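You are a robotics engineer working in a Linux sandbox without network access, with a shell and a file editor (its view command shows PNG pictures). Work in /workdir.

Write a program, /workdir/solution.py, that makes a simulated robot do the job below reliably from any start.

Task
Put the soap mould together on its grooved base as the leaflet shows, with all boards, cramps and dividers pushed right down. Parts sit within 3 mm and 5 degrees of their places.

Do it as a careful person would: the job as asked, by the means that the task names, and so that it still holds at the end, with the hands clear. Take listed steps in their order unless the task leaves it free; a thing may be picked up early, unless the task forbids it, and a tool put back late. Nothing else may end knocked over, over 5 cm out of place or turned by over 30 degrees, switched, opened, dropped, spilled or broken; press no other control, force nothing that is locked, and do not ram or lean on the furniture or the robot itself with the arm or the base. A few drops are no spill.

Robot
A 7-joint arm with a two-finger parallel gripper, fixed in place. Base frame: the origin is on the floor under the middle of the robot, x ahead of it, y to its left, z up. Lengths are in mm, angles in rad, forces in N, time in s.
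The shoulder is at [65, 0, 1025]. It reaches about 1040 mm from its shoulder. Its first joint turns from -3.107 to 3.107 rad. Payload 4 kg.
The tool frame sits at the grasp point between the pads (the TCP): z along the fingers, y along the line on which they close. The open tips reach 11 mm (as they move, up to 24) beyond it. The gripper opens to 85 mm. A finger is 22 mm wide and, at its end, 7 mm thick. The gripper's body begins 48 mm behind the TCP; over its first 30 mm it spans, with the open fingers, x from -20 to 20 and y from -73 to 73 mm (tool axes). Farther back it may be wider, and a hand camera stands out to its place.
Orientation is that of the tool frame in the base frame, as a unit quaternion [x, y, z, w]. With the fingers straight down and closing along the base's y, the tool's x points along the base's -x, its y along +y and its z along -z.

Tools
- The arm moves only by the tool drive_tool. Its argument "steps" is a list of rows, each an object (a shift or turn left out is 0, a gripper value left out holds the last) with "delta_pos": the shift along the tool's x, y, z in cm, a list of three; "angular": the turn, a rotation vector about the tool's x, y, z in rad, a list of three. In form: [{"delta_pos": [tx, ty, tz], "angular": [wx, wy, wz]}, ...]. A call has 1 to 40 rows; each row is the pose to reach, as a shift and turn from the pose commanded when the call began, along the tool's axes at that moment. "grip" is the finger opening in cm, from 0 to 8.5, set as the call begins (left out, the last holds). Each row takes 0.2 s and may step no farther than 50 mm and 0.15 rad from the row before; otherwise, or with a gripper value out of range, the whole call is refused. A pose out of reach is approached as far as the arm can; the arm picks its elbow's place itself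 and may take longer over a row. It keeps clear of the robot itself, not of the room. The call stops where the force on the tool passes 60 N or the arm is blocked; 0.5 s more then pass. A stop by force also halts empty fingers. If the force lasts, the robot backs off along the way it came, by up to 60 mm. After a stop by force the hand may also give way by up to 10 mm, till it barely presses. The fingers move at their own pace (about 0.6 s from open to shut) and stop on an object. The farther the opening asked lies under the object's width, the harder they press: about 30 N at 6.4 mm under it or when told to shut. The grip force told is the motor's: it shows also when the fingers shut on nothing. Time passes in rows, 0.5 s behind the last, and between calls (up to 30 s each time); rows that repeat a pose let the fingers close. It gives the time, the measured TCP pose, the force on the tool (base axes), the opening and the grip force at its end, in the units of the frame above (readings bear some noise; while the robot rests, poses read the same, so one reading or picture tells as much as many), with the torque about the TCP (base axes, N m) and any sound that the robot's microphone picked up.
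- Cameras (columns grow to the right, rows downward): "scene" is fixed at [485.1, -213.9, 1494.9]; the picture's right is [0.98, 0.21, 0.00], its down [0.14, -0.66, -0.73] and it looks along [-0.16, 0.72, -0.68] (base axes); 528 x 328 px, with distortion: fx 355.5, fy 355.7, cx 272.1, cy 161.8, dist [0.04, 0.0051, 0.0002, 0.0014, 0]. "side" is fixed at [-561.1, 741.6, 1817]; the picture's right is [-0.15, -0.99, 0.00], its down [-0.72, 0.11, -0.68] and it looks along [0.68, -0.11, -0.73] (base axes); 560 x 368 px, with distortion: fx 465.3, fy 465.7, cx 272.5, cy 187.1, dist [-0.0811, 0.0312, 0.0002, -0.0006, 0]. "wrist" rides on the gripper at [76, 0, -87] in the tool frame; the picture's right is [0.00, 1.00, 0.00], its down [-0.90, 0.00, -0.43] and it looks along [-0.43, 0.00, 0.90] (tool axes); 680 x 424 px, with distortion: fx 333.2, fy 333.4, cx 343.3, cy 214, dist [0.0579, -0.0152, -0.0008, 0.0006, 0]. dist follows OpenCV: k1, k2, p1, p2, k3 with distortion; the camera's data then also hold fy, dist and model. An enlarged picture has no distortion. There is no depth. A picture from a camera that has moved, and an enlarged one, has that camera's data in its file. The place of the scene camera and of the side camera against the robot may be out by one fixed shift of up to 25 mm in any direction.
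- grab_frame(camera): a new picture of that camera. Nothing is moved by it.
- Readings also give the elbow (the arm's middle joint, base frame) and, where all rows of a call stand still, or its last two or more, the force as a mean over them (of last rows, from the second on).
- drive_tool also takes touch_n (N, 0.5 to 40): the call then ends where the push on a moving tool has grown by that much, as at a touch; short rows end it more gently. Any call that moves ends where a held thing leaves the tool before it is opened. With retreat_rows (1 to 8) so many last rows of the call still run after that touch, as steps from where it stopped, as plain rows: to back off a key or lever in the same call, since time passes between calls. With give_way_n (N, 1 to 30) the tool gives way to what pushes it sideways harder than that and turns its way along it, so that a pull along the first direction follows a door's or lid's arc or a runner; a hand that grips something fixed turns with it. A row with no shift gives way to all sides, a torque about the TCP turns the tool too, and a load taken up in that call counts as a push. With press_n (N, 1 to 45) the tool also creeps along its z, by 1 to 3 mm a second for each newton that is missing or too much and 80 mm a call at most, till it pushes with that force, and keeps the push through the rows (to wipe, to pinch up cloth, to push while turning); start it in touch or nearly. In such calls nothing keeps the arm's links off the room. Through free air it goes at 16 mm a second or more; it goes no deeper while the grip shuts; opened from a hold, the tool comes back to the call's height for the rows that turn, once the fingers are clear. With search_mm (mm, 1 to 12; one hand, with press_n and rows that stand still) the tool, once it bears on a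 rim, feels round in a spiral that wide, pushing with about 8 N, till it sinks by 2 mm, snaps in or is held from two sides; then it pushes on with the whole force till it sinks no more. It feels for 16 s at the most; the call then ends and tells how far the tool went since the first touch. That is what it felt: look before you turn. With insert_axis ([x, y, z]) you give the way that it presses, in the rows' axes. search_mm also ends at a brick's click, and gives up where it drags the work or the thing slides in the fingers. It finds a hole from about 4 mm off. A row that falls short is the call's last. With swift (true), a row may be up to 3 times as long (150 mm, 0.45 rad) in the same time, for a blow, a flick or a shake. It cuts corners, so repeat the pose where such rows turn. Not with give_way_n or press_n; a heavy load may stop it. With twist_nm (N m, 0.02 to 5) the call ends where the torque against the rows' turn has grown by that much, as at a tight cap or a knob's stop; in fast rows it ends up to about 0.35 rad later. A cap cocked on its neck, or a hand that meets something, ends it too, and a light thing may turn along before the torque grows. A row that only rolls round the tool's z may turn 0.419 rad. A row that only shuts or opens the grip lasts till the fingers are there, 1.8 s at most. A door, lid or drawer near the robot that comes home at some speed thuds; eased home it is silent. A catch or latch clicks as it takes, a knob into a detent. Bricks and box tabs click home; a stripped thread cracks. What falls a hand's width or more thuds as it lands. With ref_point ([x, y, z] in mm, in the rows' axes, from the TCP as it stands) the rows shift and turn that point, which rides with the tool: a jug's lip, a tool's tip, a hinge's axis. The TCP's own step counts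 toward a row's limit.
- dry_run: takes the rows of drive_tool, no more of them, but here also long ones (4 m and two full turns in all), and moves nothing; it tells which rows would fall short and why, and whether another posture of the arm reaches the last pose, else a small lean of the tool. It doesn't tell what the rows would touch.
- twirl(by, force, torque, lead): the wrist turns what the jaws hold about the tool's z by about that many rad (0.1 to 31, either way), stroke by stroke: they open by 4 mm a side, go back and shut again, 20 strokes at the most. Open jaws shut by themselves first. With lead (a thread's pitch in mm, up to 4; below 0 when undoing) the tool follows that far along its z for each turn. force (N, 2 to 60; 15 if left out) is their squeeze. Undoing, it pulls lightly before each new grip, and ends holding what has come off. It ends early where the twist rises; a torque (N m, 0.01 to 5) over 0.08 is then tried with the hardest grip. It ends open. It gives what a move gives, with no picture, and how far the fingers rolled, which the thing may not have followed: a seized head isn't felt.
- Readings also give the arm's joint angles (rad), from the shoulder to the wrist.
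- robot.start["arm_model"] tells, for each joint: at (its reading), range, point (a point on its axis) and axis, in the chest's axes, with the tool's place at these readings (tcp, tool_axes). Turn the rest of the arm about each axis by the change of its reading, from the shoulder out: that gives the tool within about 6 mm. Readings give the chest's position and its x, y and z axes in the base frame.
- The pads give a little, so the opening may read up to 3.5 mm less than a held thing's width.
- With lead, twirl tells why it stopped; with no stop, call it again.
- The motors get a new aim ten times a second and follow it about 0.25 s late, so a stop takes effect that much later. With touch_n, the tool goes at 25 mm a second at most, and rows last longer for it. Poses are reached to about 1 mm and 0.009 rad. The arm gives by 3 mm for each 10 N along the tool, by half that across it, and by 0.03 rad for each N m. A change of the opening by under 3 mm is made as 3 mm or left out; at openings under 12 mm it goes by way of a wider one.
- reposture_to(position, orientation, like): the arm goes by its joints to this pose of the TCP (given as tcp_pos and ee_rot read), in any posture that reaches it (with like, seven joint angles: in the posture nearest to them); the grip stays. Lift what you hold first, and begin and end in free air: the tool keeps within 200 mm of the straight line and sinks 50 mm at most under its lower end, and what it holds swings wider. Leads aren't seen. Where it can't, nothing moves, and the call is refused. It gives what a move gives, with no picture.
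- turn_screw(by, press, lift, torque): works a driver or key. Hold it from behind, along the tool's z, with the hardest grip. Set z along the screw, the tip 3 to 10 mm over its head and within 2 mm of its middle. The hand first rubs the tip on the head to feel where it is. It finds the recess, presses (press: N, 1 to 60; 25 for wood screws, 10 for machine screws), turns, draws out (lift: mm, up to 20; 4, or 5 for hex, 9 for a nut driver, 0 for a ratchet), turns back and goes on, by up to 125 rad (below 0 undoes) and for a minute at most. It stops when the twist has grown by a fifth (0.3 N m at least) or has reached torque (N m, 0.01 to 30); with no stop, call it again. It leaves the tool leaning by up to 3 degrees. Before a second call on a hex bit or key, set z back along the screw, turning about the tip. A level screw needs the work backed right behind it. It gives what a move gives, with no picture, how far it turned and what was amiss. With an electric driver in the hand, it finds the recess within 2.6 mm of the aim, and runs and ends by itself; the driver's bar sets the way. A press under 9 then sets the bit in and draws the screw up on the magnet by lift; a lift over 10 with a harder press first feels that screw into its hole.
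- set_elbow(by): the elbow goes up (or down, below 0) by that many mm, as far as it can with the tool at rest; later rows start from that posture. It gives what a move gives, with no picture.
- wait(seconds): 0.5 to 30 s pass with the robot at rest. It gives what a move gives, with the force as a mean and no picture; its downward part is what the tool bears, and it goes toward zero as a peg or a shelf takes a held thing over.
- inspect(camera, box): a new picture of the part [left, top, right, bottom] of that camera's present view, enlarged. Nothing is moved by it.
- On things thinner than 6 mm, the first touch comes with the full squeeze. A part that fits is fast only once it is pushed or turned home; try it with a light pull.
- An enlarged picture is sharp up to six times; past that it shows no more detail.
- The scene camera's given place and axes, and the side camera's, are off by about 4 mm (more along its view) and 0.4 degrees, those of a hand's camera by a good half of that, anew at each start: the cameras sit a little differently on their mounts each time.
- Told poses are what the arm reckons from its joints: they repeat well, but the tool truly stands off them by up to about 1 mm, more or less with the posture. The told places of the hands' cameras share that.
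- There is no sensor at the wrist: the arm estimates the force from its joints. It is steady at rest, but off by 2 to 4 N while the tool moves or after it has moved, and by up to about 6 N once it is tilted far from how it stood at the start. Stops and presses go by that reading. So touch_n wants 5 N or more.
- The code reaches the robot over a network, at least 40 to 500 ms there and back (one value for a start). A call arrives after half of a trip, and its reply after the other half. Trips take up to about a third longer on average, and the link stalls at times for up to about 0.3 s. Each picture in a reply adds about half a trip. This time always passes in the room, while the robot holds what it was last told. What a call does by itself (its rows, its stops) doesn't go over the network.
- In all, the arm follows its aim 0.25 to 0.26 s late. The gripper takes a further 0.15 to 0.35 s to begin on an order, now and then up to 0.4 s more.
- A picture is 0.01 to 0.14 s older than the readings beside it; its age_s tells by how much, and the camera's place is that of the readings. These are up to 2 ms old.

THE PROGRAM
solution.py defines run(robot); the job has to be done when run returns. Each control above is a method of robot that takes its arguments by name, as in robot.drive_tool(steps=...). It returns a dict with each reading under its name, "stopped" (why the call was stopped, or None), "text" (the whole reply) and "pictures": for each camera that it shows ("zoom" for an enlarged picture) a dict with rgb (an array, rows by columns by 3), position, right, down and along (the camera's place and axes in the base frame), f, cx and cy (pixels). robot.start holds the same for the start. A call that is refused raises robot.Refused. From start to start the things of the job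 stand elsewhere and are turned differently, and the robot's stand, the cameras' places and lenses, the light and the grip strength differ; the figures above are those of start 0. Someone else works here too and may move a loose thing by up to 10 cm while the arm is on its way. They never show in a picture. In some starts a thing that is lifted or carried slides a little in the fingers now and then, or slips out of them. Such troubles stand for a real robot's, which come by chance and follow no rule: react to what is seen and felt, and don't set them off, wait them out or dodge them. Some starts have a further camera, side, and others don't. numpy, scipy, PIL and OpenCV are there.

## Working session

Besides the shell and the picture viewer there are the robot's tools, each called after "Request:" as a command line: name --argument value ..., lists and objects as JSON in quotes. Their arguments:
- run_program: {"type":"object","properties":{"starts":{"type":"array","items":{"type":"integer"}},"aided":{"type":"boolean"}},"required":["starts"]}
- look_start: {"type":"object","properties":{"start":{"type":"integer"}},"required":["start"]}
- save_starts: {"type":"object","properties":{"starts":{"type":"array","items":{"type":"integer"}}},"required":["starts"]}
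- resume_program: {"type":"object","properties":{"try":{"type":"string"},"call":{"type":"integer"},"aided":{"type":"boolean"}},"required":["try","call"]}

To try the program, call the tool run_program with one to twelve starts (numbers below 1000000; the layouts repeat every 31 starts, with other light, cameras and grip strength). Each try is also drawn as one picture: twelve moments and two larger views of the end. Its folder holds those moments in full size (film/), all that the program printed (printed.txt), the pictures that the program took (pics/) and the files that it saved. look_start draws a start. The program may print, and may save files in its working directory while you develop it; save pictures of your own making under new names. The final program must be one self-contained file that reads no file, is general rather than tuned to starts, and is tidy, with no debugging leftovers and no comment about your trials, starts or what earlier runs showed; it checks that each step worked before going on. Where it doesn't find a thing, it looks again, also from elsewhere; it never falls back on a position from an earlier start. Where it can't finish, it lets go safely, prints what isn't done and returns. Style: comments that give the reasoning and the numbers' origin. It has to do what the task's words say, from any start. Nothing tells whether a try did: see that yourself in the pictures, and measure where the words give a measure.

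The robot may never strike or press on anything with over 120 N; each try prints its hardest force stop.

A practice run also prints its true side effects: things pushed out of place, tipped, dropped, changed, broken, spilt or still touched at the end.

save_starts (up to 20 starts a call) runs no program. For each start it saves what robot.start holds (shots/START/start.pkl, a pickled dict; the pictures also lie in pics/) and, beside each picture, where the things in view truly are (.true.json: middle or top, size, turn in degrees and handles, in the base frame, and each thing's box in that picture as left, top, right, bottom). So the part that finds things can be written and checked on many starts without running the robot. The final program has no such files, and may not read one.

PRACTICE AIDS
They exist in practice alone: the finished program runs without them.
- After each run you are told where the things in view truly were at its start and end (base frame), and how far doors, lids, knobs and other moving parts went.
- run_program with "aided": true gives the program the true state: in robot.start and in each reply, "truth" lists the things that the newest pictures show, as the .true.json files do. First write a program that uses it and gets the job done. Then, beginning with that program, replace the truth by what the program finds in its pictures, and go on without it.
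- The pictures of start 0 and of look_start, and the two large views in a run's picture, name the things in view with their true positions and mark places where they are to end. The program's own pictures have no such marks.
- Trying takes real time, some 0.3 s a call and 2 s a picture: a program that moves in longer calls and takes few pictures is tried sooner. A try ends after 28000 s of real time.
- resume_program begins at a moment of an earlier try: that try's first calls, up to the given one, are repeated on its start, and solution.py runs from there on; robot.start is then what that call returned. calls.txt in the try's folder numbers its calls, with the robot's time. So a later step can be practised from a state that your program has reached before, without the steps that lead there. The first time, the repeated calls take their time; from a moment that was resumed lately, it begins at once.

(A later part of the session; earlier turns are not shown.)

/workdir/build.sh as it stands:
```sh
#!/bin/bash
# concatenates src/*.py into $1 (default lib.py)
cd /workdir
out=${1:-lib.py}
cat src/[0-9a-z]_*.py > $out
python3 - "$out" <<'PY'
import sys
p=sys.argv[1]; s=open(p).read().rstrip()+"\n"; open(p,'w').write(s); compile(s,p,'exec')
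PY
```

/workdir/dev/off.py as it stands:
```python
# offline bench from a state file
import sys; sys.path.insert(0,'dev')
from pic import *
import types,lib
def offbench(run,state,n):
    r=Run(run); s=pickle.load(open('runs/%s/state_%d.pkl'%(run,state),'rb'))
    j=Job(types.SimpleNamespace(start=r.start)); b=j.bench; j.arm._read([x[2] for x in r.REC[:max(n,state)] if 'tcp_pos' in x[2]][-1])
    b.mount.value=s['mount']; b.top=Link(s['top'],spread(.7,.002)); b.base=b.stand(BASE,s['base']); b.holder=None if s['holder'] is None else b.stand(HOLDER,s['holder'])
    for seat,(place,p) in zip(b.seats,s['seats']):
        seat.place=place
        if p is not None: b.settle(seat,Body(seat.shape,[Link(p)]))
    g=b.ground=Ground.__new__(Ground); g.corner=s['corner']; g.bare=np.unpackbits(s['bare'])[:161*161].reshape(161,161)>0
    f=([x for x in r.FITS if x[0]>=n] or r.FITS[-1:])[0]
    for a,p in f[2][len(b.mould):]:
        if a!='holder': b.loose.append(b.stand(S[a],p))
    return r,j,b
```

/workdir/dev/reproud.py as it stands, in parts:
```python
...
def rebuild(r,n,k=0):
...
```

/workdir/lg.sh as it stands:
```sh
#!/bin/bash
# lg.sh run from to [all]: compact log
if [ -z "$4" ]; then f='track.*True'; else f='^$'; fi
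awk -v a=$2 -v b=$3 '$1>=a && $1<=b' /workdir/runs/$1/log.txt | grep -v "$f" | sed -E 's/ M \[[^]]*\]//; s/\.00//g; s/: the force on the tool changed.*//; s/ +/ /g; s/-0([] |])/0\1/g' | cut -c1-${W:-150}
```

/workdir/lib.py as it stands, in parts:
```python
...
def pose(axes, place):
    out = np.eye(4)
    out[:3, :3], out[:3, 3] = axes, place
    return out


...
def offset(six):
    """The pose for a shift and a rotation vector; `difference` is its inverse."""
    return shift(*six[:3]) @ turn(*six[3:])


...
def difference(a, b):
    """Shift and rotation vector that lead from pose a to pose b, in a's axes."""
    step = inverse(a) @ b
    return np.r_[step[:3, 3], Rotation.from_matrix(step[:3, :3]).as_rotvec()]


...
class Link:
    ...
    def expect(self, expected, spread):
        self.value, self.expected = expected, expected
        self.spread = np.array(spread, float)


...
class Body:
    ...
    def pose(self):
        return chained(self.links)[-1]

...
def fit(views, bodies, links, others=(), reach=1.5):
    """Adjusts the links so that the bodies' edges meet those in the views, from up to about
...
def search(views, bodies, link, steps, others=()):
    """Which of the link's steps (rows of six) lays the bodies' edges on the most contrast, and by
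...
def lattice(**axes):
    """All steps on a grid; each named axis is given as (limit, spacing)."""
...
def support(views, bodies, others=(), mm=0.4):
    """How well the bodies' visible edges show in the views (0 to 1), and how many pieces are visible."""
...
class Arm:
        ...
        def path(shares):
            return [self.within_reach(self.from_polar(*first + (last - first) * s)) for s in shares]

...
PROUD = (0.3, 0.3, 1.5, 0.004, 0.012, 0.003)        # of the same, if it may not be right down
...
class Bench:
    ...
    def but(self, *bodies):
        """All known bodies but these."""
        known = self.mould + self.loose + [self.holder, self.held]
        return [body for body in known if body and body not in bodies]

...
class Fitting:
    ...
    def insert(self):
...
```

```bash
cd /workdir && cat src/g_plan.py; cat dev/reproud.py; cat dev/twist.py
```

```text
# ---------------------------------------------------------------------------------------------
# The plan: where each part goes, and how it is held on the way
# ---------------------------------------------------------------------------------------------

RIM = GROOVE_FLOOR + SIDE.height        # the top of the sides and ends, over the base's underside


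class Seat:
    """A part's place on the base, and the way down to it.

    `gates` are the heights of the part's foot, from the top down, at which it enters a joint.
    The parts in the seats `bounds` hold it lengthwise, and those in `guides` crosswise. The fingers
    let go `early` by so many mm where they would otherwise meet another part.
    """

    def __init__(self, shape, place, gates, bounds=(), guides=(), early=0.0):
        self.shape, self.place, self.gates, self.floor = shape, place, gates, place[2, 3]
        self.release = self.floor + early
        self.bounds, self.guides = bounds, guides
        self.part = None

    def ways_round(self):
        return [self.place] if self.shape.one_sided else [self.place, self.place @ HALF_TURN]

    def takes(self, base, part):
        """Whether a loose part stands on the way into this seat; if so, that way round is kept."""
        for place in self.ways_round():
            off = inverse(base.pose @ place) @ part.pose
            misses = abs(carry(off, self.shape.feet) - self.shape.feet)
            if part.upright and misses[:, :2].max() < 15 and misses[:, 2].min() < self.gates[0] - self.floor - 1:
                self.place = place
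                return True
        return False

    def askew(self, base):
        """Whether its part is turned by over 2 of the 5 degrees allowed. Only a short divider is free to."""
        return self.shape is SHORT and abs(difference(base.pose @ self.place, self.part.pose)[5]) > np.radians(2)

    def bearing_points(self, base, neighbours):
        """The points of this seat's middle line that lie in the neighbours, as drawn and as the
        neighbours really sit within their own play."""
        drawn, real = [], []
        for other in neighbours:
            point = carry(self.place, ((inverse(self.place) @ other.place)[0, 3], 0, 0))
            drawn.append(np.r_[point[:2], RIM])
            real.append(carry(inverse(base.pose) @ other.part.pose @ inverse(other.place), drawn[-1]))
        return carry(inverse(self.place), drawn), carry(inverse(self.place), real)

    def aim(self, base, z):
        """Where the part has to be, with its foot at height z, to pass midway between all."""
        along = across = yaw = 0.0
        if self.bounds:
            drawn, real = self.bearing_points(base, self.bounds)
            along = (real - drawn)[:, 0].mean()
        if self.guides:
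            drawn, real = self.bearing_points(base, self.guides)
            across = real[:, 1].mean()
            if len(self.guides) == 2:
                yaw = (real[1, 1] - real[0, 1]) / (real[1, 0] - real[0, 0])
        return base.pose @ self.place @ shift(along, across, z - self.floor) @ turn(z=yaw)


def leaflet():
    """The leaflet's steps in their order, each a list of seats."""
    def both_ways(place):
        return place, HALF_TURN @ place

    def crosswise(x, z):
        return shift(x, 0, z) @ turn(z=np.pi / 2)

    floor, notch = BASE.height, GROOVE_FLOOR + NOTCH_FLOOR
    sides = [Seat(SIDE, place, [floor]) for place in both_ways(shift(0, -SIDE_Y, GROOVE_FLOOR))]
    ends = [Seat(END, place, [RIM], sides, sides) for place in both_ways(crosswise(END_X, floor))]
    cramps = [Seat(CRAMP, place, [RIM, RIM - CRAMP_LEG], sides, sides, early=3.5)
              for place in both_ways(crosswise(CRAMP_X, notch - CRAMP_LEG))]
    long = [Seat(LONG, shift(z=floor), [RIM], ends, ends)]
    shorts = [Seat(SHORT, crosswise(x, floor), [floor + LONG.height, RIM, floor + SLOT_DEPTH],
                   sides + 2 * long, long, early=27) for x in SLOT_X]
    return [sides, ends, cramps, long, shorts]


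# How far the finger tips reach under a part's top. Only their last 17 mm are slim, and a cramp
# is let go with its top just 16 mm over the end board, which leaves no room for a finger beside it.
DEPTHS = {SIDE: (30, 17), END: (28, 17), CRAMP: (15,), LONG: (28,), SHORT: (25,)}
PITCHES = (0, 0.15, -0.15, 0.3, -0.3, 0.45, -0.45, 0.65)     # of the hand, in the part's plane
GAP = 5.5           # between a part and each open finger
OFF_MIDDLE = 60     # held farther from its middle, a board turns between the pads by its weight


class Grasp:
    """A way to hold a shape; `tool` is the tool's pose in the shape's frame.

    The hand comes over the face toward which `face` turns the shape's z, and shuts along where it
    turns the y. The camera is over the end at `sign` times x, and the fingers stand `x` from the
    middle toward that end. A `skew` turns the hand about the tip of one finger, the other deeper.
    """

    def __init__(self, shape, sign, x, pitch, depth, face=np.eye(4), skew=0.0):
        self.shape, self.x, self.pitch, self.depth = shape, x, pitch, depth
        core = shape.core
        _, self.width, height = np.ptp(carry(inverse(face), core.corners), axis=0)
        floor = shift(z=shape.height - core.height / 2) @ face @ shift(z=height / 2 - depth)
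        edge = shift(y=np.sign(skew) * self.width / 2)
        self.width *= np.cos(skew)
        floor = floor @ edge @ turn(x=skew) @ shift(y=-np.sign(skew) * self.width / 2) @ turn(z=np.pi * (sign < 0))
        rise = (PAD.length / 2 - TIP_RADIUS) * abs(np.sin(pitch)) + TIP_RADIUS * (1 - np.cos(pitch))
        tips = floor @ shift(x, 0, rise) @ DOWN @ turn(y=pitch)
        self.tool = tips @ shift(z=-Hand(self.width).tip)
        self.pivot = pose(floor[:3, :3], carry(tips, (0, 0, -depth / 2)))
        # The hand's way out, for each mm that it draws off the face.
        self.out = face[:3, 2] if face[2, 2] > 0.9 else -tips[:3, 2] / np.cos(pitch)
        self.cost = 12 * abs(pitch) + 60 * abs(skew) + abs(x) / (2 if shape in TIGHT else 6) - depth / 2

    def drawn_out(self, place, by):
        return shift(*place[:3, :3] @ self.out * by)

    def at_pick(self, arm, place):
        """The tool's pose, opening and lean at a part that stands there. Beyond its upright reach
        the hand leans across the part, which then tips toward it as the fingers shut."""
        tool, hinge, over = place @ self.tool, place @ self.pivot, self.drawn_out(place, self.depth + 10)
        roll = arm.lean(over @ tool, over @ hinge)[0]
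        opening = self.width + 2 * GAP + 45 * abs(roll)
        return hinge @ turn(x=roll) @ inverse(hinge) @ tool, opening, roll

    def roll_at(self, arm, place):
        """How far the held part has to lean for the arm to bring its foot there."""
        return arm.lean(place @ self.tool, place)[0]


def grasps(shape, mount):
    """The ways to hold a shape by its top. To tell where it is lengthwise, the camera has to see an
    end, slot or groove of it; over the fingers, the picture spans slopes of -0.63 to 0.09."""
    edges = shape.edges
    marks = edges[(edges[:, 0, 2] == shape.height) & (edges[:, 0, 1] != edges[:, 1, 1]), 0]
    places = [x for x in range(-OFF_MIDDLE, OFF_MIDDLE + 1, 5) if abs(x) < shape.length / 2 - 19]
    for way in itertools.product((1, -1), places, PITCHES, DEPTHS[shape]):
        grasp = Grasp(shape, *way)
        _, down, ahead = carry(inverse(grasp.tool @ mount), marks).T
        if ((down > -0.52 * ahead) & (down < 0)).any():
            yield grasp


def obstacles(bodies, near):
    """The points of the bodies that a hand at this point might touch."""
    points = np.concatenate([carry(body.pose, body.shape.outline) for body in bodies])
    return points[np.linalg.norm(points - near, axis=1) < 330]


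def repetition(bench, tool):
    """A cost for trying a grasp again much as it has failed before."""
    return sum(150 * np.exp(-np.square(difference(tool, failed) / spread(25, 0.3)).sum()) for failed in bench.failed)


def awkwardness(arm, tool, opening, points):
    """A cost that grows as the hand comes within 6 mm of a point and as its last joint nears its stop."""
    room = clearance(Hand(opening), tool, points[points[:, 2] > tool[2, 3] - 45])
    return max(6 - room, 0) ** 2 + 10 * max(abs(arm.polar(tool)[3]) - 2.7, 0)


def choose(bench, seats, parts):
    """The seat to fill next, with the part, grasp and way round for it. Parts are shared out
    among all the open seats, so that the last one isn't left with a part that doesn't suit it."""
    arm, shape = bench.arm, seats[0].shape
    ways = list(grasps(shape, bench.mount.value))
    if bench.straddled(parts[0]):       # the hand can't turn round then
        ways = [grasp for grasp in ways if (inverse(arm.pose) @ parts[0].pose @ grasp.tool)[1, 1] > 0]

    def pick_costs(part):
        place = part.pose
        points = obstacles(bench.but(part), carry(place, shape.middle))
        for grasp in ways:
            tool, opening, roll = grasp.at_pick(arm, place)
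            yield grasp.cost + 60 * abs(roll) + awkwardness(arm, tool, opening, points) + repetition(bench, tool) / 8

    def put_costs(seat, place):
        points = obstacles(bench.but(*parts), carry(place, shape.middle))
        over, low = (place @ shift(z=z - seat.floor) for z in (seat.gates[0] + 8, seat.release + 2))
        for grasp in ways:
            yield (400 * abs(grasp.roll_at(arm, over))
                   + awkwardness(arm, low @ grasp.tool, shape.width + 2 * GAP, points))

    picks, best = {part: list(pick_costs(part)) for part in parts}, {}
    for seat in seats:
        puts = np.array([list(put_costs(seat, bench.base.pose @ place)) for place in seat.ways_round()])
        for part in parts:
            costs = puts + picks[part]
            i, j = np.unravel_index(costs.argmin(), costs.shape)
            best[seat, part] = costs[i, j], picks[part][j], seat, part, ways[j], seat.ways_round()[i]
    shares = [[best[pair] for pair in zip(order, parts)] for order in itertools.permutations(seats)]
    share = min(shares, key=lambda moves: sum(move[0] for move in moves))
    return min(share, key=lambda move: move[1])[2:]


# ---------------------------------------------------------------------------------------------
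# Setting a fallen part up again
#
# The hand can lean by 45 degrees each way, so one grasp turns a part by a quarter. One that lies
# flat is taken by its edges and stood on its end. Then it can be taken by its faces and set upright.
# ---------------------------------------------------------------------------------------------

QUARTERS = np.arange(4) * np.pi / 2
HOPELESS = 400          # a cost; a plain turn comes to about 100, a move that is out of reach to over 400
OVERHEAD = 130.0        # mm; from so high over the bench, clear of all that stands on it, a part is set down


def all_grasps(shape):
    faces = [turn(y=angle) for angle in QUARTERS] + [turn(x=angle) for angle in QUARTERS[1::2]]
    for face in faces:
        length, width, height = np.ptp(carry(inverse(face), shape.core.corners), axis=0)
        by_edges = width > shape.width + 1
        places = np.linspace(-1, 1, 2 * int(np.sqrt(length) / 3.3) + 1) * np.clip(length / 2 - 16, 0, 100)
        depths = (max(height - 3, 5), height + 6) if by_edges else (min(height - 3, 28), 12)
        skews = (0, 0.3, -0.3) if by_edges else (0,)
        for *way, skew in itertools.product((1, -1), places, (0, 0.4, -0.4, 0.78, -0.78), depths, skews):
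            yield Grasp(shape, *way, face, skew)


def strain(bench, tool, opening):
    """A cost that grows as the hand meets the bench, and as the arm nears its limits there or on
    the way up: its reach, the stops of its wrist, and the straight wrist, at which that flips over."""
    arm = bench.arm
    lowest = tool[2, 3] + (Hand(opening).boxes * tool[2, :3]).min(1).sum(1).min()
    total = 8 * max(bench.level - 3 - lowest, 0) ** 2 + 50 * np.arccos(-tool[2, 2].clip(-1, 1)) ** 8
    for at in (tool, shift(z=OVERHEAD) @ tool):
        span = np.linalg.norm(carry(at, (0, 0, -WRIST)) - arm.shoulder)
        *_, twist, bend, spin = arm.posture(at)
        yaw = arm.polar(at)[3]
        excess = [(span + 25 - REACH) / 80, bend - 1.8, abs(yaw) - 2.8]
        excess += [abs(twist) - 1.6, abs(spin) - 2.7, abs(spin - yaw) - 2] if bend > 0.6 else [0.1, abs(yaw) - 2]
        total += 2000 * (np.maximum(excess, 0) ** 2).sum()
    return total


def brink(bench, spots):
    """A cost for working near the bench's edge: a part that topples may tumble on for 200 mm."""
    return 0.3 * np.maximum(200 - bench.ground.inland(spots), 0)


def rests(bench, part):
    """Poses to set a part down in, each with a cost for lack of room and for the work that is left."""
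    arm, shape = bench.arm, part.shape
    room_at = bench.ground.room(bench.but(part))
    arcs = np.array([[arm.from_polar(bench.bearing + bearing, distance, bench.level)[:3, 3]
                      for bearing in np.arange(-1.1, 1.1, 0.03)] for distance in range(490, 670, 15)])

    def on_bench(lie):
        """The best spots, one near, one midway and one far."""
        points = carry(lie, shape.landmarks[0] - shape.middle)
        toppled = np.outer((0.7, -0.7), lie[:3, 1]) * np.ptp(points[:, 2])
        for spots in arcs.reshape(3, -1, 3):
            costs = (1500 / (room_at(spots[:, None] + points).min(1).clip(0, 90) + 2)
                     + 50 * ~bench.over_bench(spots[:, None] + toppled).all(1) + brink(bench, spots))
            spot = np.argmin(costs + 0.01 * np.linalg.norm(spots - bench.base.pose[:3, 3], axis=1))
            yield costs[spot], shift(*spots[spot]) @ shift(z=-points[:, 2].min()) @ lie @ shift(*-shape.middle)

    def next_strain(tool):
        return min(strain(bench, tool @ turn(z=angle), 20) for angle in (0, np.pi))

    def left_flat(place):
        """It has then to be taken by its edges, with the hand leaning along it."""
        over = shift(*carry(place, shape.middle) + (0, 0, 25)) @ turn(z=heading(place)) @ DOWN
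        return 250 + sum(next_strain(over @ turn(y=pitch)) for pitch in (0.78, -0.78))

    def left_on_end(place):
        """It has then to be taken by its faces, from over its top edge; if it stands on its end
        already, nothing is gained."""
        grasp = Grasp(shape, np.sign(place[2, 0]), 0, -0.78, 20)
        return 60 + 250 * (abs(part.pose[2, 0]) > 0.95) + next_strain(place @ grasp.tool)

    for yaw in np.arange(24) * np.pi / 12:
        yield from on_bench(turn(z=yaw))
        for angle in QUARTERS[1::2]:
            yield from ((cost + left_flat(place), place) for cost, place in on_bench(turn(z=yaw) @ turn(x=angle)))
            if shape not in DIVIDERS:
                yield from ((cost + left_on_end(place), place) for cost, place in on_bench(turn(z=yaw) @ turn(y=angle)))
    if shape in DIVIDERS:
        # A divider won't stand on its end alone, but the gap between an end board and its cramp holds it.
        gap = (END_X + END.width / 2 + CRAMP_X - CRAMP.width / 2) / 2
        for x, yaw, angle in itertools.product((gap, -gap), QUARTERS[1::2], QUARTERS[1::2]):
            place = (bench.base.pose @ shift(x, 0, BASE.height + shape.length / 2) @ turn(z=yaw) @ turn(y=angle)
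                     @ shift(*-shape.middle))
            yield 20 + left_on_end(place), place


def hardship(bench, part, grasp, place):
    """The cost of holding a part in some place: the arm's strain, and the lack of room for the hand."""
    opening = grasp.width + 2 * GAP
    tools = [grasp.drawn_out(place, by) @ place @ grasp.tool for by in (0, grasp.depth + 20)]
    total = strain(bench, tools[0], opening) + repetition(bench, tools[0])
    if total < HOPELESS:
        hand, others = Hand(opening), bench.but(part)
        points = obstacles(others, tools[0][:3, 3])
        room = min(clearance(hand, tool, points) for tool in tools)
        tips = carry(tools[0], [(x, y * (opening / 2 + 7), hand.tip - 1) for x in (-10, 10) for y in (-1, 1)])
        sunk = min(clearance(body.shape, body.pose, tips) for body in others)
        total += 3 * max(4 - room, 0) ** 2 + 30 * min(sunk, 0) ** 2
    return total


def by_cost(option):
    return option[0]


def choose_rest(bench, part, picks, limit=HOPELESS, on_end=0):
    """The best of some grasps, each given with its cost so far, and a pose to set the part down in.
    `on_end` is a further cost for standing the part on its end."""
    places = sorted(((cost + on_end * abs(place[2, 0]), place) for cost, place in rests(bench, part)), key=by_cost)
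    least, best = limit, None
    for first, grasp in sorted(picks, key=by_cost):
        lever = grasp.pivot[:3, 3] - part.shape.middle
        for left, place in itertools.takewhile(lambda rest: first + rest[0] < least, places):
            steady = abs(lever[0]) < OFF_MIDDLE + 10 or place[2, :3] @ lever > OFF_MIDDLE     # balanced, or hanging
            if steady and (place @ grasp.tool)[2, 2] < -0.3:
                total = first + left + hardship(bench, part, grasp, place)
                if total < least:
                    least, best = total, (grasp, place)
    return best


def choose_turn(bench, part):
    """A grasp on a fallen part, and a pose nearer to upright to set it down in."""
    ways = [grasp for grasp in all_grasps(part.shape) if (part.pose @ grasp.tool)[2, 2] < -0.3
            and clearance(Hand(grasp.width + 2 * GAP), grasp.tool, part.shape.outline) > 3]
    return choose_rest(bench, part, [(grasp.cost + hardship(bench, part, grasp, part.pose), grasp) for grasp in ways])


def choose_drag(bench, part):
    """A straight way along the bench, past all other things, to where a part can be taken: in
    the open and about 600 mm from the shoulder, the hand can lean most freely."""
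    others, place = bench.but(part), part.pose
    room_at, points = bench.ground.room(others), carry(place, part.shape.outline[::3])

    def free(way):
        return min(clearance(body.shape, body.pose, points + way) for body in others) > -2.5

    def cost(way):
        spot, room = points.mean(0) + way, room_at(points + way)
        off = np.linalg.norm((spot - bench.arm.shoulder)[:2]) - 600
        return (off ** 2 / 300 + abs(np.linalg.norm(way) - 90) / 10 + brink(bench, spot[None])[0] / 2
                + 300 * (room < 3).mean() - min(room.min(), 40))

    angles = heading(place) + np.arange(24) * np.pi / 12
    rays = [list(itertools.takewhile(free, at_level(np.arange(10, 330, 10) * np.exp(1j * a), 0)))[1:] for a in angles]
    ways = sorted((min(ray, key=cost) for ray in rays if ray), key=cost)
    if not ways:
        raise Trouble(f"the {part.shape.name} lies where it can't be taken")
    way = next((way for way in ways if choose_turn(bench, bench.lay(part, shift(*way) @ place))), ways[0])
    bench.lay(part, place)
    return way


import sys; sys.path.insert(0,'dev')
from off import *
import re,time
def rebuild(r,n,k=0):
    j=Job(types.SimpleNamespace(start=r.start)); b=j.bench
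    f=[x for x in r.FITS if x[0]==n][k][2]
    b.top=Link(shift(*f[0][1][:3,3]),spread(.7,.002)); b.base=b.stand(BASE,f[0][1]); b.base.link.spread=np.array(CLOSE_UP)
    for a,p in f[1:]:
        body=b.stand(S[a],p)
        if a=='holder': b.holder=body; continue
        b.loose.append(body); seat=b.seat_under(body)
        if seat: b.settle(seat,body)
    m=2 if r.REC[n-2][0]=='grab_frame' else 3
    calls=[n-1,n] if m==2 else [i for i in range(n-9,n+1) if r.REC[i-1][0]=='inspect'][-3:]
    views=[]
    for i,c in enumerate(calls):
        P=[x for x in r.FITS if x[0]==n-m+1+i][k][1]; a=r.arm(c); sc=r.REC[c-1][1]['camera']=='scene'
        views.append(View(r.picture(c),[b.top,Link(inverse(b.top.value)@P)] if sc else [Link(P)],a.limbs if sc else [a.hand]))
    return b,views
if __name__=='__main__':
  for d in sorted(sum((glob.glob('runs/'+p) for p in sys.argv[1:]),[])):
    r=Run(d[5:]); L=[l for l in open(d+'/log.txt') if ' proud ' in l or 'TROUBLE' in l and 'not in its place' in l]; seen=set(); worst=0; yw=0; t=time.time()
    for n in sorted({int(l[:4]) for l in L}):
        b,views=rebuild(r,n); ids=[i for i,s in enumerate(b.seats) if s.part]
        for i in (ids if len(views)==3 else [i for i in ids if i not in seen]):
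            s=b.seats[i]
            try: e=b.see_seated(views,s)
            except Trouble as x: print('  ',n,x); continue
            y=np.degrees(difference(b.base.pose@s.place,s.part.pose)[5]); worst=max(worst,e.max()); yw=max(yw,abs(y))
            if e.max()>1.5 or abs(y)>1.3: print('  ',n,s.shape.name,e.round(1),'yaw %.1f'%y,'%.2f'%support(views,[s.part],b.but(s.part))[0])
        seen=set(ids)
    print(d[5:],'%.1f %.1f %.0fs'%(worst,yw,time.time()-t),flush=True)

# ---- practice only: twists each short divider after its first press
_rng=np.random.default_rng(); _TW=set()
def _twist(j,out,seat,*a):
    if seat.shape is not SHORT or seat in _TW: return
    _TW.add(seat); a=_rng.choice([-1,1])*_rng.uniform(0.05,0.16); aim=seat.aim
    _log('TWIST %.1f'%np.degrees(a)); _ST.setdefault('troubles',[]).append('TWIST %.1f'%np.degrees(a))
    seat.aim=lambda base,z:aim(base,z)@turn(z=a)
    try: j.square_up(seat)
    finally: del seat.aim
_wrap(Job,'press',_twist)
```

```bash
cd /workdir && cat src/c_fit.py; cat dev/harness.py; cat devbuild.sh
```

```text
# ---------------------------------------------------------------------------------------------
# Measuring: the shapes' edges are fitted to the edges in the pictures
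# ---------------------------------------------------------------------------------------------

class Link:
    """An uncertain pose: its estimate, what is expected of it and the expected error per axis."""

    def __init__(self, expected, spread=()):
        self.expect(expected, spread)

    def expect(self, expected, spread):
        self.value, self.expected = expected, expected
        self.spread = np.array(spread, float)


def spread(mm, rad):
    return (mm,) * 3 + (rad,) * 3


def chained(links):
    """The pose in the base frame behind each link of a chain."""
    return list(itertools.accumulate((link.value for link in links), np.matmul))


def clearance(shape, place, points):
    """How far the nearest of the points is from a shape at that place; below 0 if it is inside."""
    points = carry(inverse(place), points).T.copy()
    outside = np.maximum(shape.boxes[:, 0, :, None] - points, points - shape.boxes[:, 1, :, None])
    return outside.max(1).min(initial=99)


class Body:
    """A shape at the end of a chain of links, one of which is its own."""

    def __init__(self, shape, links):
        self.shape, self.links, self.link = shape, links, links[-1]

    def attach(self, links, place, error, pivot=np.eye(4)):
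        """Hangs the body on another chain. Its own link then moves it in the axes of the pivot."""
        self.link = Link(place @ pivot, error)
        self.links = links + [self.link, Link(inverse(pivot))]

    @property
    def pose(self):
        return chained(self.links)[-1]

    @property
    def corners(self):
        return carry(self.pose, self.shape.corners)

    @property
    def upright(self):
        return self.pose[2, 2] > np.cos(0.4)

    def hides(self, points, eye):
        """For each point, whether this body stands between it and the eye."""
        back = inverse(self.pose)
        points, eye = carry(back, points), carry(back, eye)
        enter, leave = 0.0, 1.0
        for axis in range(3):
            # Boxes are taken a hair smaller, so that an edge isn't hidden by its own faces.
            low, high = (self.shape.boxes[:, :, axis] + (0.03, -0.03)).T[:, :, None] - points[:, axis]
            ray = eye[axis] - points[:, axis] + 1e-9
            low, high = low / ray, high / ray
            enter = np.maximum(enter, np.minimum(low, high))
            leave = np.minimum(leave, np.maximum(low, high))
        return (enter < leave).any(0)

    def overlaps(self, other):
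        """Whether the line along this body's upper half runs into the other, or its edges run deep."""
        line = np.outer(np.linspace(-0.45, 0.45, 30), (self.shape.length, 0, 0))
        line[:, 2] = 0.8 * self.shape.height
        return (clearance(other.shape, other.pose, carry(self.pose, line)) < 1.5
                or clearance(other.shape, other.pose, carry(self.pose, self.shape.outline)) < -5)


def camera_pose(picture):
    axes = np.column_stack([picture[name] for name in ("right", "down", "along")])
    return pose(Rotation.from_matrix(axes).as_matrix(), picture["position"])


class View:
    """A picture without its distortion, and the chain of links that leads to its camera."""

    def __init__(self, picture, links, screens=()):
        self.picture, self.links = picture, links
        self.f, self.middle = picture["f"], np.array([picture["cx"], picture["cy"]])
        self.image = np.asarray(picture["rgb"], np.float32)
        self.size = np.array(self.image.shape[1::-1])
        self.valid = np.ones(self.image.shape[:2], bool)
        if "dist" in picture:
            plain = np.array([[self.f, 0, self.middle[0]], [0, self.f, self.middle[1]], [0, 0, 1]])
            lens = plain.copy()
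            lens[1, 1] = picture["fy"]
            u, v = cv2.initUndistortRectifyMap(lens, np.array(picture["dist"], float), None, plain,
                                               tuple(self.size.tolist()), cv2.CV_32FC1)
            self.image = cv2.remap(self.image, u, v, cv2.INTER_CUBIC, borderMode=cv2.BORDER_REPLICATE)
            self.valid = (u >= 0) & (v >= 0) & (u <= self.size[0] - 1) & (v <= self.size[1] - 1)
        coarse = np.moveaxis(np.mgrid[2:self.size[0]:4, 2:self.size[1]:4], 0, -1)
        eye = self.pose[:3, 3]
        far, behind = eye + 3000 * self.rays(coarse.reshape(-1, 2)), np.zeros(coarse.shape[:2], np.float32)
        for screen in screens:
            behind[screen.hides(far, eye).reshape(behind.shape)] = 1
        self.valid &= cv2.resize(behind.T, tuple(self.size.tolist())) < 0.5
        self.valid = cv2.erode(self.valid.astype(np.uint8), np.ones((9, 9)), borderValue=0) > 0

    @property
    def pose(self):
        return chained(self.links)[-1]

    def project(self, points):
        """The pixels of points in the base frame, and their depths."""
        local = carry(inverse(self.pose), points)
        depth = np.maximum(local[..., 2], 1.0)
        return self.f * local[..., :2] / depth[..., None] + self.middle, depth

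    def rays(self, pixels):
        flat = (pixels - self.middle) / self.f
        return np.concatenate([flat, np.ones_like(flat[..., :1])], -1) @ self.pose[:3, :3].T

    def onto_level(self, pixels, z):
        """Where the pixels' rays meet the level plane at height z."""
        eye, rays = self.pose[:3, 3], self.rays(pixels)
        return eye + rays * (z - eye[2]) / np.minimum(rays[..., 2:], -1e-3)

    def cells(self, points):
        """The rows and columns of points; those outside fall on the picture's invalid rim."""
        pixels = np.clip(np.rint(self.project(points)[0]), 0, self.size - 1).astype(int)
        return pixels[..., 1], pixels[..., 0]

    def frames(self, points):
        return (abs(self.project(points)[0] / self.size - 0.5) < 0.5).all(-1)

    def without(self, bodies):
        """The same view with the edges of these bodies masked."""
        known, mask = Probes(self, bodies, (), 1), self.valid.astype(np.uint8)
        pieces = known.pixels[:, None] + known.span[:, None] * [[-0.7], [0.7]]
        cv2.polylines(mask, np.rint(pieces).astype(np.int32), False, 0, 3)
        masked = copy.copy(self)
        masked.valid = mask > 0
        return masked

    def sees(self, points, bodies=()):
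        """For each point, whether it is in the picture and hidden by neither hand nor bodies."""
        seen = self.valid[self.cells(points)]
        for body in bodies:
            seen[seen] = ~body.hides(points[seen], self.pose[:3, 3])
        return seen

    def colours(self, pixels):
        grid = pixels.reshape(len(pixels), -1, 2).astype(np.float32)
        out = cv2.remap(self.image, grid, None, cv2.INTER_LINEAR, borderMode=cv2.BORDER_REPLICATE)
        return out.reshape(pixels.shape[:-1] + (3,))

    def redness(self):
        """About -0.08 on the green bench, 0 on the white dividers and over 0.15 on all wood."""
        red, green, _ = cv2.split(cv2.GaussianBlur(self.image, (0, 0), 0.8))
        return (red - green) / (red + green + 8)

    def segments(self):
        """Straight lines in brightness and in hue (dark wood differs from the bench only in hue)."""
        planes = 16 * np.sqrt(self.image[..., 0].clip(0)), 100 + 400 * self.redness
        found = [cv2.createLineSegmentDetector().detect(plane.clip(0, 255).astype(np.uint8))[0]
                 for plane in planes]
        return np.concatenate([np.zeros((0, 2, 2))]
                              + [lines.reshape(-1, 2, 2) for lines in found if lines is not None])

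    def slopes(self):
        """How clearly an edge runs near each pixel (0 to 1), with its normal's angle doubled."""
        image = np.log(cv2.GaussianBlur(self.image, (0, 0), 0.7).clip(0) + 20)
        slope = cv2.Sobel(image, -1, 1, 0) / 8 + 1j * cv2.Sobel(image, -1, 0, 1) / 8
        doubled = ndimage.gaussian_filter((slope ** 2).sum(2), 1.3)
        return doubled / (abs(doubled) + 0.04 ** 2)


class Probes:
    """Short pieces of the bodies' visible edges in one view, each with the contrast across it."""

    PIECE = 12          # px; averaging along a piece brings out faint wood-on-wood edges in the grain
    SCATTER = 0.3       # px; the error of one piece
    ROUNDING = 0.15     # mm; that of a whole edge, since the real ones are rounded by half a millimetre

    def __init__(self, view, bodies, others, reach):
        self.view, self.bodies = view, bodies
        self._lay_out(list(bodies) + list(others))
        if len(self.owner):
            self._read_contrast(reach)

    def _lay_out(self, hiders):
        view = self.view
        edges = np.concatenate([body.shape.edges for body in self.bodies])
        placed = np.concatenate([carry(body.pose, body.shape.edges) for body in self.bodies])
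        owner = np.repeat(np.arange(len(self.bodies)), [len(b.shape.edges) for b in self.bodies])
        ends = view.project(placed)[0]
        count = np.linalg.norm(ends[:, 1] - ends[:, 0], axis=1) / self.PIECE
        count = np.clip(np.ceil(count), 1, 80).astype(int)
        edge = np.repeat(np.arange(len(edges)), count)
        index = np.arange(len(edge)) - np.repeat(np.cumsum(count) - count, count)

        def along(lines, part):
            share = ((index + part) / count[edge])[:, None]
            return lines[edge, 0] + (lines[edge, 1] - lines[edge, 0]) * share

        first, last = along(placed, 0.15), along(placed, 0.85)
        span = view.project(last)[0] - view.project(first)[0]
        length = np.linalg.norm(span, axis=1)
        keep = length > 2
        keep[keep] = view.sees(first[keep], hiders)
        keep[keep] = view.sees(last[keep], hiders)
        self.points, self.edge, self.owner = along(edges, 0.5)[keep], edge[keep], owner[edge[keep]]
        self.pixels, depth = view.project(along(placed, 0.5)[keep])
        self.span, self.px_per_mm = span[keep], view.f / depth
        self.normal = self.span[:, ::-1] * [1, -1] / length[keep, None]
        # Shading shifts a whole edge alike, so a long edge doesn't count for all of its pieces.
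        pieces = np.bincount(self.edge, minlength=1)[self.edge]
        self.weight = np.minimum(length[keep] / 7, 1) / (1 + pieces / 8)
        # Two edges under 2.5 px apart blur into one, which then tells little about either.
        a, b = cKDTree(self.pixels).query_pairs(self.PIECE, output_type="ndarray").T
        gap = self.pixels[a] - self.pixels[b]
        merged = ((self.edge[a] != self.edge[b])
                  & (abs((self.normal[a] * self.normal[b]).sum(1)) > 0.95)
                  & (abs((gap * self.normal[a]).sum(1)) < 2.5)
                  & (np.linalg.norm(gap, axis=1) < 1 + 0.5 * (length[keep][a] + length[keep][b])))
        self.weight[np.r_[a[merged], b[merged]]] *= 0.25
        self.certainty = 1 / (self.SCATTER ** 2 / self.weight + pieces * (self.ROUNDING * self.px_per_mm) ** 2)

    def _read_contrast(self, reach):
        self.radius = int(np.clip(reach * np.median(self.px_per_mm), 3, 110)) + 6
        across = np.arange(-self.radius, self.radius + 1.0)
        grid = (self.pixels[:, None, None] + self.normal[:, None, None] * across[:, None, None]
                + self.span[:, None, None] * np.linspace(-0.5, 0.5, 7)[:, None])
        profile = self.view.colours(grid).mean(2)
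        slope = np.linalg.norm(ndimage.gaussian_filter1d(profile, 0.8, 1, order=1), axis=2)
        # Broad slopes are soft shadows and grain. What is left is rated against the brightness
        # nearby, so that an edge in the arm's shadow counts like one in the light.
        sharp = slope - ndimage.grey_opening(slope, size=(1, 11))
        level = ndimage.uniform_filter1d(np.linalg.norm(profile, axis=2), 7, 1)
        ratio = (sharp / (1.5 + 0.02 * level)) ** 1.5
        self.contrast = ratio / (1 + ratio)
        left, mid, right = slope[:, :-2], slope[:, 1:-1], slope[:, 2:]
        peaks = np.where((mid > left) & (mid >= right), self.contrast[:, 1:-1], 0)
        places = across[1:-1] + np.clip((right - left) / (4 * mid - 2 * (left + right) + 1e-6), -1, 1)
        best = np.argsort(-peaks, axis=1)[:, :6]
        self.peak_at = np.take_along_axis(places, best, 1)
        self.peak_contrast = np.take_along_axis(peaks, best, 1)

    def follow(self):
        """Each piece as things now stand: its place, how far it has moved across itself in the
        picture (px), and how that changes as it moves in the base frame."""
        poses = np.array([body.pose for body in self.bodies])[self.owner]
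        places = np.einsum("nij,nj->ni", poses[:, :3, :3], self.points) + poses[:, :3, 3]
        pixels, depth = self.view.project(places)
        moved = ((pixels - self.pixels) * self.normal).sum(1)
        inward = -((pixels - self.view.middle) * self.normal).sum(1)
        gain = np.c_[self.view.f * self.normal, inward] / depth[:, None]
        return places, moved, gain @ self.view.pose[:3, :3].T

    def jacobian(self, links):
        places, _, gain = self.follow()
        out = np.zeros((len(places), len(links), 6))
        chains = [(body.links, self.owner == i, 1) for i, body in enumerate(self.bodies)]
        for chain, rows, sign in chains + [(self.view.links, self.owner >= 0, -1)]:
            for link, at in zip(chain, chained(chain)):
                if link in links:
                    lever = np.cross(places[rows] - at[:3, 3], gain[rows])
                    out[rows, links.index(link)] += sign * np.c_[gain[rows] @ at[:3, :3],
                                                                 lever @ at[:3, :3]]
        return out.reshape(len(places), -1)

    def match(self, mm):
        """For each piece, the way to the likeliest edge within about that many mm, and its trust."""
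        misses = self.peak_at - self.follow()[1][:, None]
        width = np.maximum(mm * self.px_per_mm, 0.8)[:, None]
        trust = self.peak_contrast * np.exp(-0.5 * (misses / width) ** 2)
        best = np.arange(len(misses)), trust.argmax(1)
        return misses[best], trust[best]


def probe(views, bodies, others, reach):
    sets = (Probes(view, bodies, others, reach) for view in views)
    return [probes for probes in sets if len(probes.owner)]


def fit(views, bodies, links, others=(), reach=1.5):
    """Adjusts the links so that the bodies' edges meet those in the views, from up to about
    `reach` mm off. `others` only hide."""
    prior = np.concatenate([link.spread for link in links]) ** -2.0
    for widths in (np.geomspace(reach, 0.4, 5), (0.4, 0.3, 0.2, 0.2)):
        sets = probe(views, bodies, others, 2.5 * widths[0])
        jacobians = [probes.jacobian(links) for probes in sets]
        for width in widths:
            normal = np.diag(prior)
            pull = prior * np.concatenate([difference(link.value, link.expected) for link in links])
            for probes, jacobian in zip(sets, jacobians):
                miss, trust = probes.match(width)
                weighted = jacobian.T * (trust * probes.certainty)
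                normal += weighted @ jacobian
                pull += weighted @ miss
            for link, step in zip(links, np.linalg.solve(normal, pull).reshape(-1, 6)):
                link.value = link.value @ offset(step)


def search(views, bodies, link, steps, others=()):
    """Which of the link's steps (rows of six) lays the bodies' edges on the most contrast, and by
    how many edge pieces' worth it beats staying. This gets past the neighbouring edges on which
    a fit from farther off would catch."""
    size = max(body.shape.length for body in bodies) / 2
    reach = abs(steps[:, :3]).max() * 1.4 + abs(steps[:, 3:]).max() * size
    score = -1e-3 * np.linalg.norm(steps * spread(1, size), axis=1)     # the shortest in a tie
    for probes in probe(views, bodies, others, reach):
        contrast = np.pad(probes.contrast * probes.weight[:, None], ((0, 0), (1, 1)))
        for gain, row in zip(probes.jacobian([link]), contrast):
            score += row.take((steps @ gain + probes.radius + 1.5).astype(int), mode="clip")
            score -= row[probes.radius + 1]
    return steps[score.argmax()], score.max()


def lattice(**axes):
    """All steps on a grid; each named axis is given as (limit, spacing)."""
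    ranges = []
    for name in ("x", "y", "z", "roll", "pitch", "yaw"):
        limit, spacing = axes.get(name, (0, 1))
        count = int(round(limit / spacing))
        ranges.append(np.arange(-count, count + 1) * spacing)
    return np.stack(np.meshgrid(*ranges), -1).reshape(-1, 6)


def support(views, bodies, others=(), mm=0.4):
    """How well the bodies' visible edges show in the views (0 to 1), and how many pieces are visible."""
    found = total = 0.0
    for probes in probe(views, bodies, others, 2 * mm):
        found += (probes.match(mm)[1] * probes.weight).sum()
        total += probes.weight.sum()
    return found / max(total, 1.0), total




# ======== dev harness (not part of the final program) ========
import pickle as _pk, traceback as _tb, time as _time
_LOG=open('log.txt','w'); _REC=[]; _ST={'t':0.0,'n':0}; _FITS=[]
def _log(*a):
    print('%4d %6.1f'%(_ST['n'],_ST['t']),*a,file=_LOG,flush=True)
def _f(v): 
    v=np.asarray(v,float)
    if v.shape==(6,): return '[%.2f %.2f %.2f|%.0f %.0f %.0f]'%(*v[:3],*v[3:]*1000)
    return '['+' '.join('%.1f'%x for x in v)+']'
class _Robot:
    def __init__(s,r):
        s._r=r; s.start=dict(r.start); s.Refused=r.Refused
        if 'arm_model' not in s.start or 'scene' not in s.start.get('pictures',{}):
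            _ST['resumed']=True; s.start.update(r.wait(seconds=0.5)); s.start.setdefault('arm_model',{'point':[[60,0,0],[60,0,0]]})
            s.start['pictures']={c:s.grab_frame(camera=c)['pictures'][c] for c in ('scene','wrist')}
    def __getattr__(s,name):
        fn=getattr(s._r,name)
        def call(**kw):
            r=fn(**kw); _ST['n']+=1; _ST['t']=r.get('time_s',_ST['t'])
            _REC.append((name,kw,{k:(v if k!='pictures' else {c:{a:b for a,b in p.items() if a!='rgb'} for c,p in v.items()}) for k,v in r.items()}))
            if r.get('truth'): _ST['truth']=r['truth']
            if 'tcp_pos' in r:
                extra=[l for l in r['text'].split('\n') if l and l.split(':')[0] not in r and not l.startswith('joints allow')]+[str(r[k]) for k in r if 'sound' in k or 'heard' in k]
                st=kw.get('steps'); d=_f(np.r_[np.array(st[-1]['delta_pos'])*10,st[-1]['angular']])+'x%d'%len(st) if st else ''
                _log('   ',name[:5],d,{k:round(v,1) if isinstance(v,float) else v for k,v in kw.items() if k not in('steps','insert_axis')} or '','F',_f(r['ft_force']),'M',r['moment'],'w',r['grip_width'],(r['stopped'] or '')[:60],*[e[:150] for e in extra if e!=r['stopped']])
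            return r
        return call
def _wrap(cls,name,after=None,before=None):
    fn=getattr(cls,name)
    def w(self,*a,**k):
        if before: before(self,*a,**k)
        out=fn(self,*a,**k)
        if after: after(self,out,*a,**k)
        return out
    setattr(cls,name,w)
_init=Trouble.__init__
def _ti(self,*a): _log('TROUBLE',*a); _ST.setdefault('troubles',[]).append('%d:%s'%(_ST['n'],a[0].replace('the arm stopped (stopped in ','').replace('the ','')[:40])); _init(self,*a)
Trouble.__init__=_ti
def _tracked(b,out,view,bodies,*a,**k):
    s=' '.join('%.2f/%.0f'%support([v],bodies,b.but(*bodies)) for v in view); l=bodies[0].link
    _log('  track',bodies[0].shape.name,'held' if bodies[0] is b.held else '',out,s,_f(difference(_ST['before'],l.value)),'' if bodies[0] is b.held else 'top'+_f(difference(b.top.expected,b.top.value)))
    for i,v in enumerate(view): _FITS.append((_ST['n']-len(view)+1+i,v.pose,[(x.shape.name,x.pose) for x in b.but()]))
_wrap(Bench,'track',_tracked,lambda b,view,bodies,*a,**k:_ST.update(before=bodies[0].link.value))
_NAMES={'grooved mould base':BASE,'long mould side':SIDE,'short mould end':END,'dark wooden cramp':CRAMP,'long white divider':LONG,'short white divider':SHORT}
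def _miss(body):
    c=carry(body.pose,(0,0,body.shape.height/2))
    d=[np.array(t['centre'])-c for t in _ST.get('truth',[]) if _NAMES.get(t['name']) is body.shape]
    return min(d,key=np.linalg.norm) if d else None
def _held(b,out,*a):
    x,y=_miss(b.held),_miss(b.base)
    if x is not None and y is not None:
        e=(x-y)@b.held.pose[:3,:3]; _log('  track truth-est',_f(e),'BAD' if abs(e).max()>1.6 else 'True')
_wrap(Bench,'see_held',_held)
def _surveyed(b,out,*a,**k):
    _log('SURVEY level %.1f'%b.level,'mount',_f(difference(b.mount.expected,b.mount.value)),[(x.shape.name,x.pose[:3,3].round().tolist(),round(np.degrees(heading(x.pose)))) for x in b.but(b.held,*b.seated)],'seated',len(b.seated))
_wrap(Bench,'survey',_surveyed)
_wrap(Job,'pick',before=lambda j,part,g:_log('PICK',part.shape.name,_f(part.pose[:3,3]),'x',g.x,'pitch %.2f'%g.pitch,'depth',g.depth,'roll %.2f'%g.at_pick(j.arm,part.pose)[2]))
def _seats(j): return ' '.join(_f(difference(j.bench.base.pose@s.place,s.part.pose)) for st in j.steps for s in st if s.part)
_wrap(Job,'put',None,lambda j,seat,*a:_log('PUT',seat.shape.name,_f(seat.place[:3,3])))
def _proud(b,out,views,seat):
    x,y=_miss(seat.part),_miss(b.base)
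    _log(' proud',seat.shape.name,_f(out),'%.2f'%support(views,[seat.part],b.but(seat.part))[0],'truth-est %.1f'%(x-y)[2] if x is not None and y is not None else '')
    if out.max()>RIGHT_DOWN: _ST.setdefault('troubles',[]).append('%d:proud %s'%(_ST['n'],seat.shape.name[-7:]))
_wrap(Bench,'see_seated',_proud)
def _where(j,z):
    m=carry(inverse(j.aim(z))@j.part.pose,j.part.shape.feet)-j.part.shape.feet
    return 'x %.1f y %.1f %.1f z %.1f %.1f'%(m[0,0],*m[:,1],*m[:,2])
_wrap(Fitting,'line_up',lambda j,out,z:_log(' lined %.0f'%z,_where(j,z)))
def _sunk(j,out,z,*a):
    _log(' sunk %.0f'%z,_where(j,z),'F',_f(j.arm.force@j.part.pose[:3,:3]),'lag %.1f'%j.arm.lag,'' if out else 'MISS')
    if not out: _ST.setdefault('troubles',[]).append('%d:%s@%.0f'%(_ST['n'],j.part.shape.name[-7:],z))
_wrap(Fitting,'sink',_sunk)
_wrap(Bench,'place_scene_camera',lambda b,out:_log('SCENE',_f(difference(b.scene.links[1].expected,b.scene.links[1].value))))
_wrap(Job,'succeeds',lambda j,out,*a:out or _log('CAUGHT',type(j.trouble).__name__,j.trouble) or (isinstance(j.trouble,Trouble) or _ST.setdefault('troubles',[]).append('%d:REFUSED %s'%(_ST['n'],str(j.trouble)[:60]))))
_wrap(Job,'set_down',None,lambda j,place,**k:_log('SETDOWN',_f(place[:3,3]),'up',_f(place[2,:3]),'polar',_f(j.arm.polar(j.bench.tool_for(place)).tolist()+[0])) or _ST.setdefault('troubles',[]).append('%d:down%d'%(_ST['n'],abs(place[2,:3]).argmax())))
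_wrap(Job,'let_go',lambda j,part:_log(' let go, up',np.round(part.pose[2,:3],3),'low %.1f'%(part.corners[:,2].min()-j.bench.level)))
_wrap(Bench,'examine',lambda b,out,part:_log('EXAMINE',part.shape.name,out,_f(part.corners.mean(0)),'up',np.round(part.pose[2,:3],2),'miss',_miss(part)))
_wrap(Job,'drag',None,lambda j,part,way:_log('DRAG',_f(part.corners.mean(0)),_f(way)) or _ST.setdefault('troubles',[]).append('%d:drag'%_ST['n']))
_wrap(Job,'__init__',lambda j,*a:_ST.update(job=j))
_run=run
def run(robot):
    t=_time.time()
    try: _run(_Robot(robot))
    except Exception: print(_tb.format_exc()[-160:]); _log(_tb.format_exc())
    finally:
        _pk.dump((robot.start,_REC,_FITS),open('rec.pkl','wb'))
        print('real %.0f s'%(_time.time()-t),_ST.get('troubles',''))
_wrap(Bench,'place_scene_camera',lambda b,out:_pk.dump((b.ground.bare,b.ground.corner,[x.corners for x in b.but()],b.arm.shoulder),open('ground.pkl','wb')))
def _dump(b):
    if b.scene: _pk.dump(dict(mount=b.mount.value,top=b.top.value,base=b.base.pose,holder=b.holder and b.holder.pose,seats=[(s.place,s.part and s.part.pose) for s in b.seats],bare=np.packbits(b.ground.bare),corner=b.ground.corner,shoulder=b.arm.shoulder,scene=b.scene.pose),open('state_%d.pkl'%_ST['n'],'wb'))
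_wrap(Bench,'survey',None,_dump)
_STATE=None
def _restore(j,*a):
    if not(_STATE and _ST.get('resumed')): return
    import base64; s=_pk.loads(base64.b64decode(_STATE)); b=j.bench; j.arm.shoulder=s['shoulder']
    b.mount.value=s['mount']; b.top=Link(s['top'],spread(.7,.002)); b.base=b.stand(BASE,s['base']); b.holder=None if s['holder'] is None else b.stand(HOLDER,s['holder'])
    for seat,(place,p) in zip(b.seats,s['seats']):
        seat.place=place
        if p is not None: b.settle(seat,Body(seat.shape,[Link(p)]))
    g=b.ground=Ground.__new__(Ground); g.corner=s['corner']; g.bare=np.unpackbits(s['bare'])[:161*161].reshape(161,161)>0
    b.scene=View(j.arm.robot.start['pictures']['scene'],[b.top,Link(inverse(b.top.value)@s['scene'],spread(15,.007))],j.arm.limbs)
_wrap(Job,'__init__',_restore)
def _yaw(b,s): return np.degrees(difference(b.base.pose@s.place,s.part.pose)[5])
_wrap(Job,'square_up',None,lambda j,s:_log('SQUARE %.1f'%_yaw(j.bench,s)) or _ST.setdefault('troubles',[]).append('%d:square %.1f'%(_ST['n'],_yaw(j.bench,s))))
_wrap(Bench,'see_seated',lambda b,out,v,s:s.shape is SHORT and _log(' yaw %.1f'%_yaw(b,s)))
#!/bin/bash
cd /workdir; ./build.sh && cat lib.py dev/harness.py > solution.py
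```

```bash
cd /workdir && ./build.sh && cat > dev/tw1.py <<'E'
import sys; sys.path.insert(0,'dev')
from reproud import *
r=Run('046_187')
b,views=rebuild(r,438)
s=[s for s in b.seats if s.part][-1]
print([ (x.shape.name, bool(x.part)) for x in b.seats])
for s in b.seats[-3:]:
  if not s.part: continue
  part=s.part
  print(difference(b.base.pose@s.place,part.pose).round(3), [support([v],[part],b.but(part)) for v in views])
  angles=np.divide((15,1),s.shape.length)
  for name,steps in (('now',lattice(z=(7,.5),pitch=angles,yaw=angles)+(0,0,5,0,0,0)),('yaw',lattice(yaw=angles)),('yaw,y',lattice(y=(2,.25),yaw=angles/(1,2))),('yaw,y,x',lattice(x=(2,.5),y=(2,.25),yaw=angles/(1,2))),('roll',lattice(y=(2,.25),roll=(0.04,0.005),yaw=angles/(1,2)))):
    st,g=search(views,[part],part.link,steps,b.but(part))
    old=part.link.value; part.link.expect(old@offset(st),PROUD); fit(views,[part],[part.link],b.but(part),1.0)
    print(name,st.round(3),round(g,1),[np.round(support([v],[part],b.but(part)),2) for v in views],difference(old,part.link.value).round(3)); part.link.expect(old,PROUD)
E
python3 dev/tw1.py; W=170 ./lg.sh 046_187 420 445 all
```

```text
Traceback (most recent call last):
  File "/workdir/dev/tw1.py", line 3, in <module>
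    r=Run('046_187')
  File "/workdir/dev/pic.py", line 6, in __init__
    s.d='runs/'+d; s.start,s.REC,s.FITS=pickle.load(open(s.d+'/rec.pkl','rb'))
                                                    ~~~~^^^^^^^^^^^^^^^^^^^^^
FileNotFoundError: [Errno 2] No such file or directory: 'runs/046_187/rec.pkl'
awk: fatal: cannot open file `/workdir/runs/046_187/log.txt' for reading: No such file or directory
```

```bash
cd /workdir && ls runs | tail -20; ls; df -h . | tail -1
```

```text
044_start150
044_start151
044_start152
044_start153
045_start154
045_start155
045_start156
045_start157
045_start158
045_start159
045_start160
045_start161
045_start162
045_start163
045_start164
045_start165
046_start186
046_start187
046_start192
046_start193
bak
build.sh
dev
devbuild.sh
dropbuild.sh
lg.sh
lib.py
mont.py
pics
runs
shots
solution.py
src
start0
tmp
truth.py
withstate.sh
/dev/vda        252G   18G   65G  22% /
```

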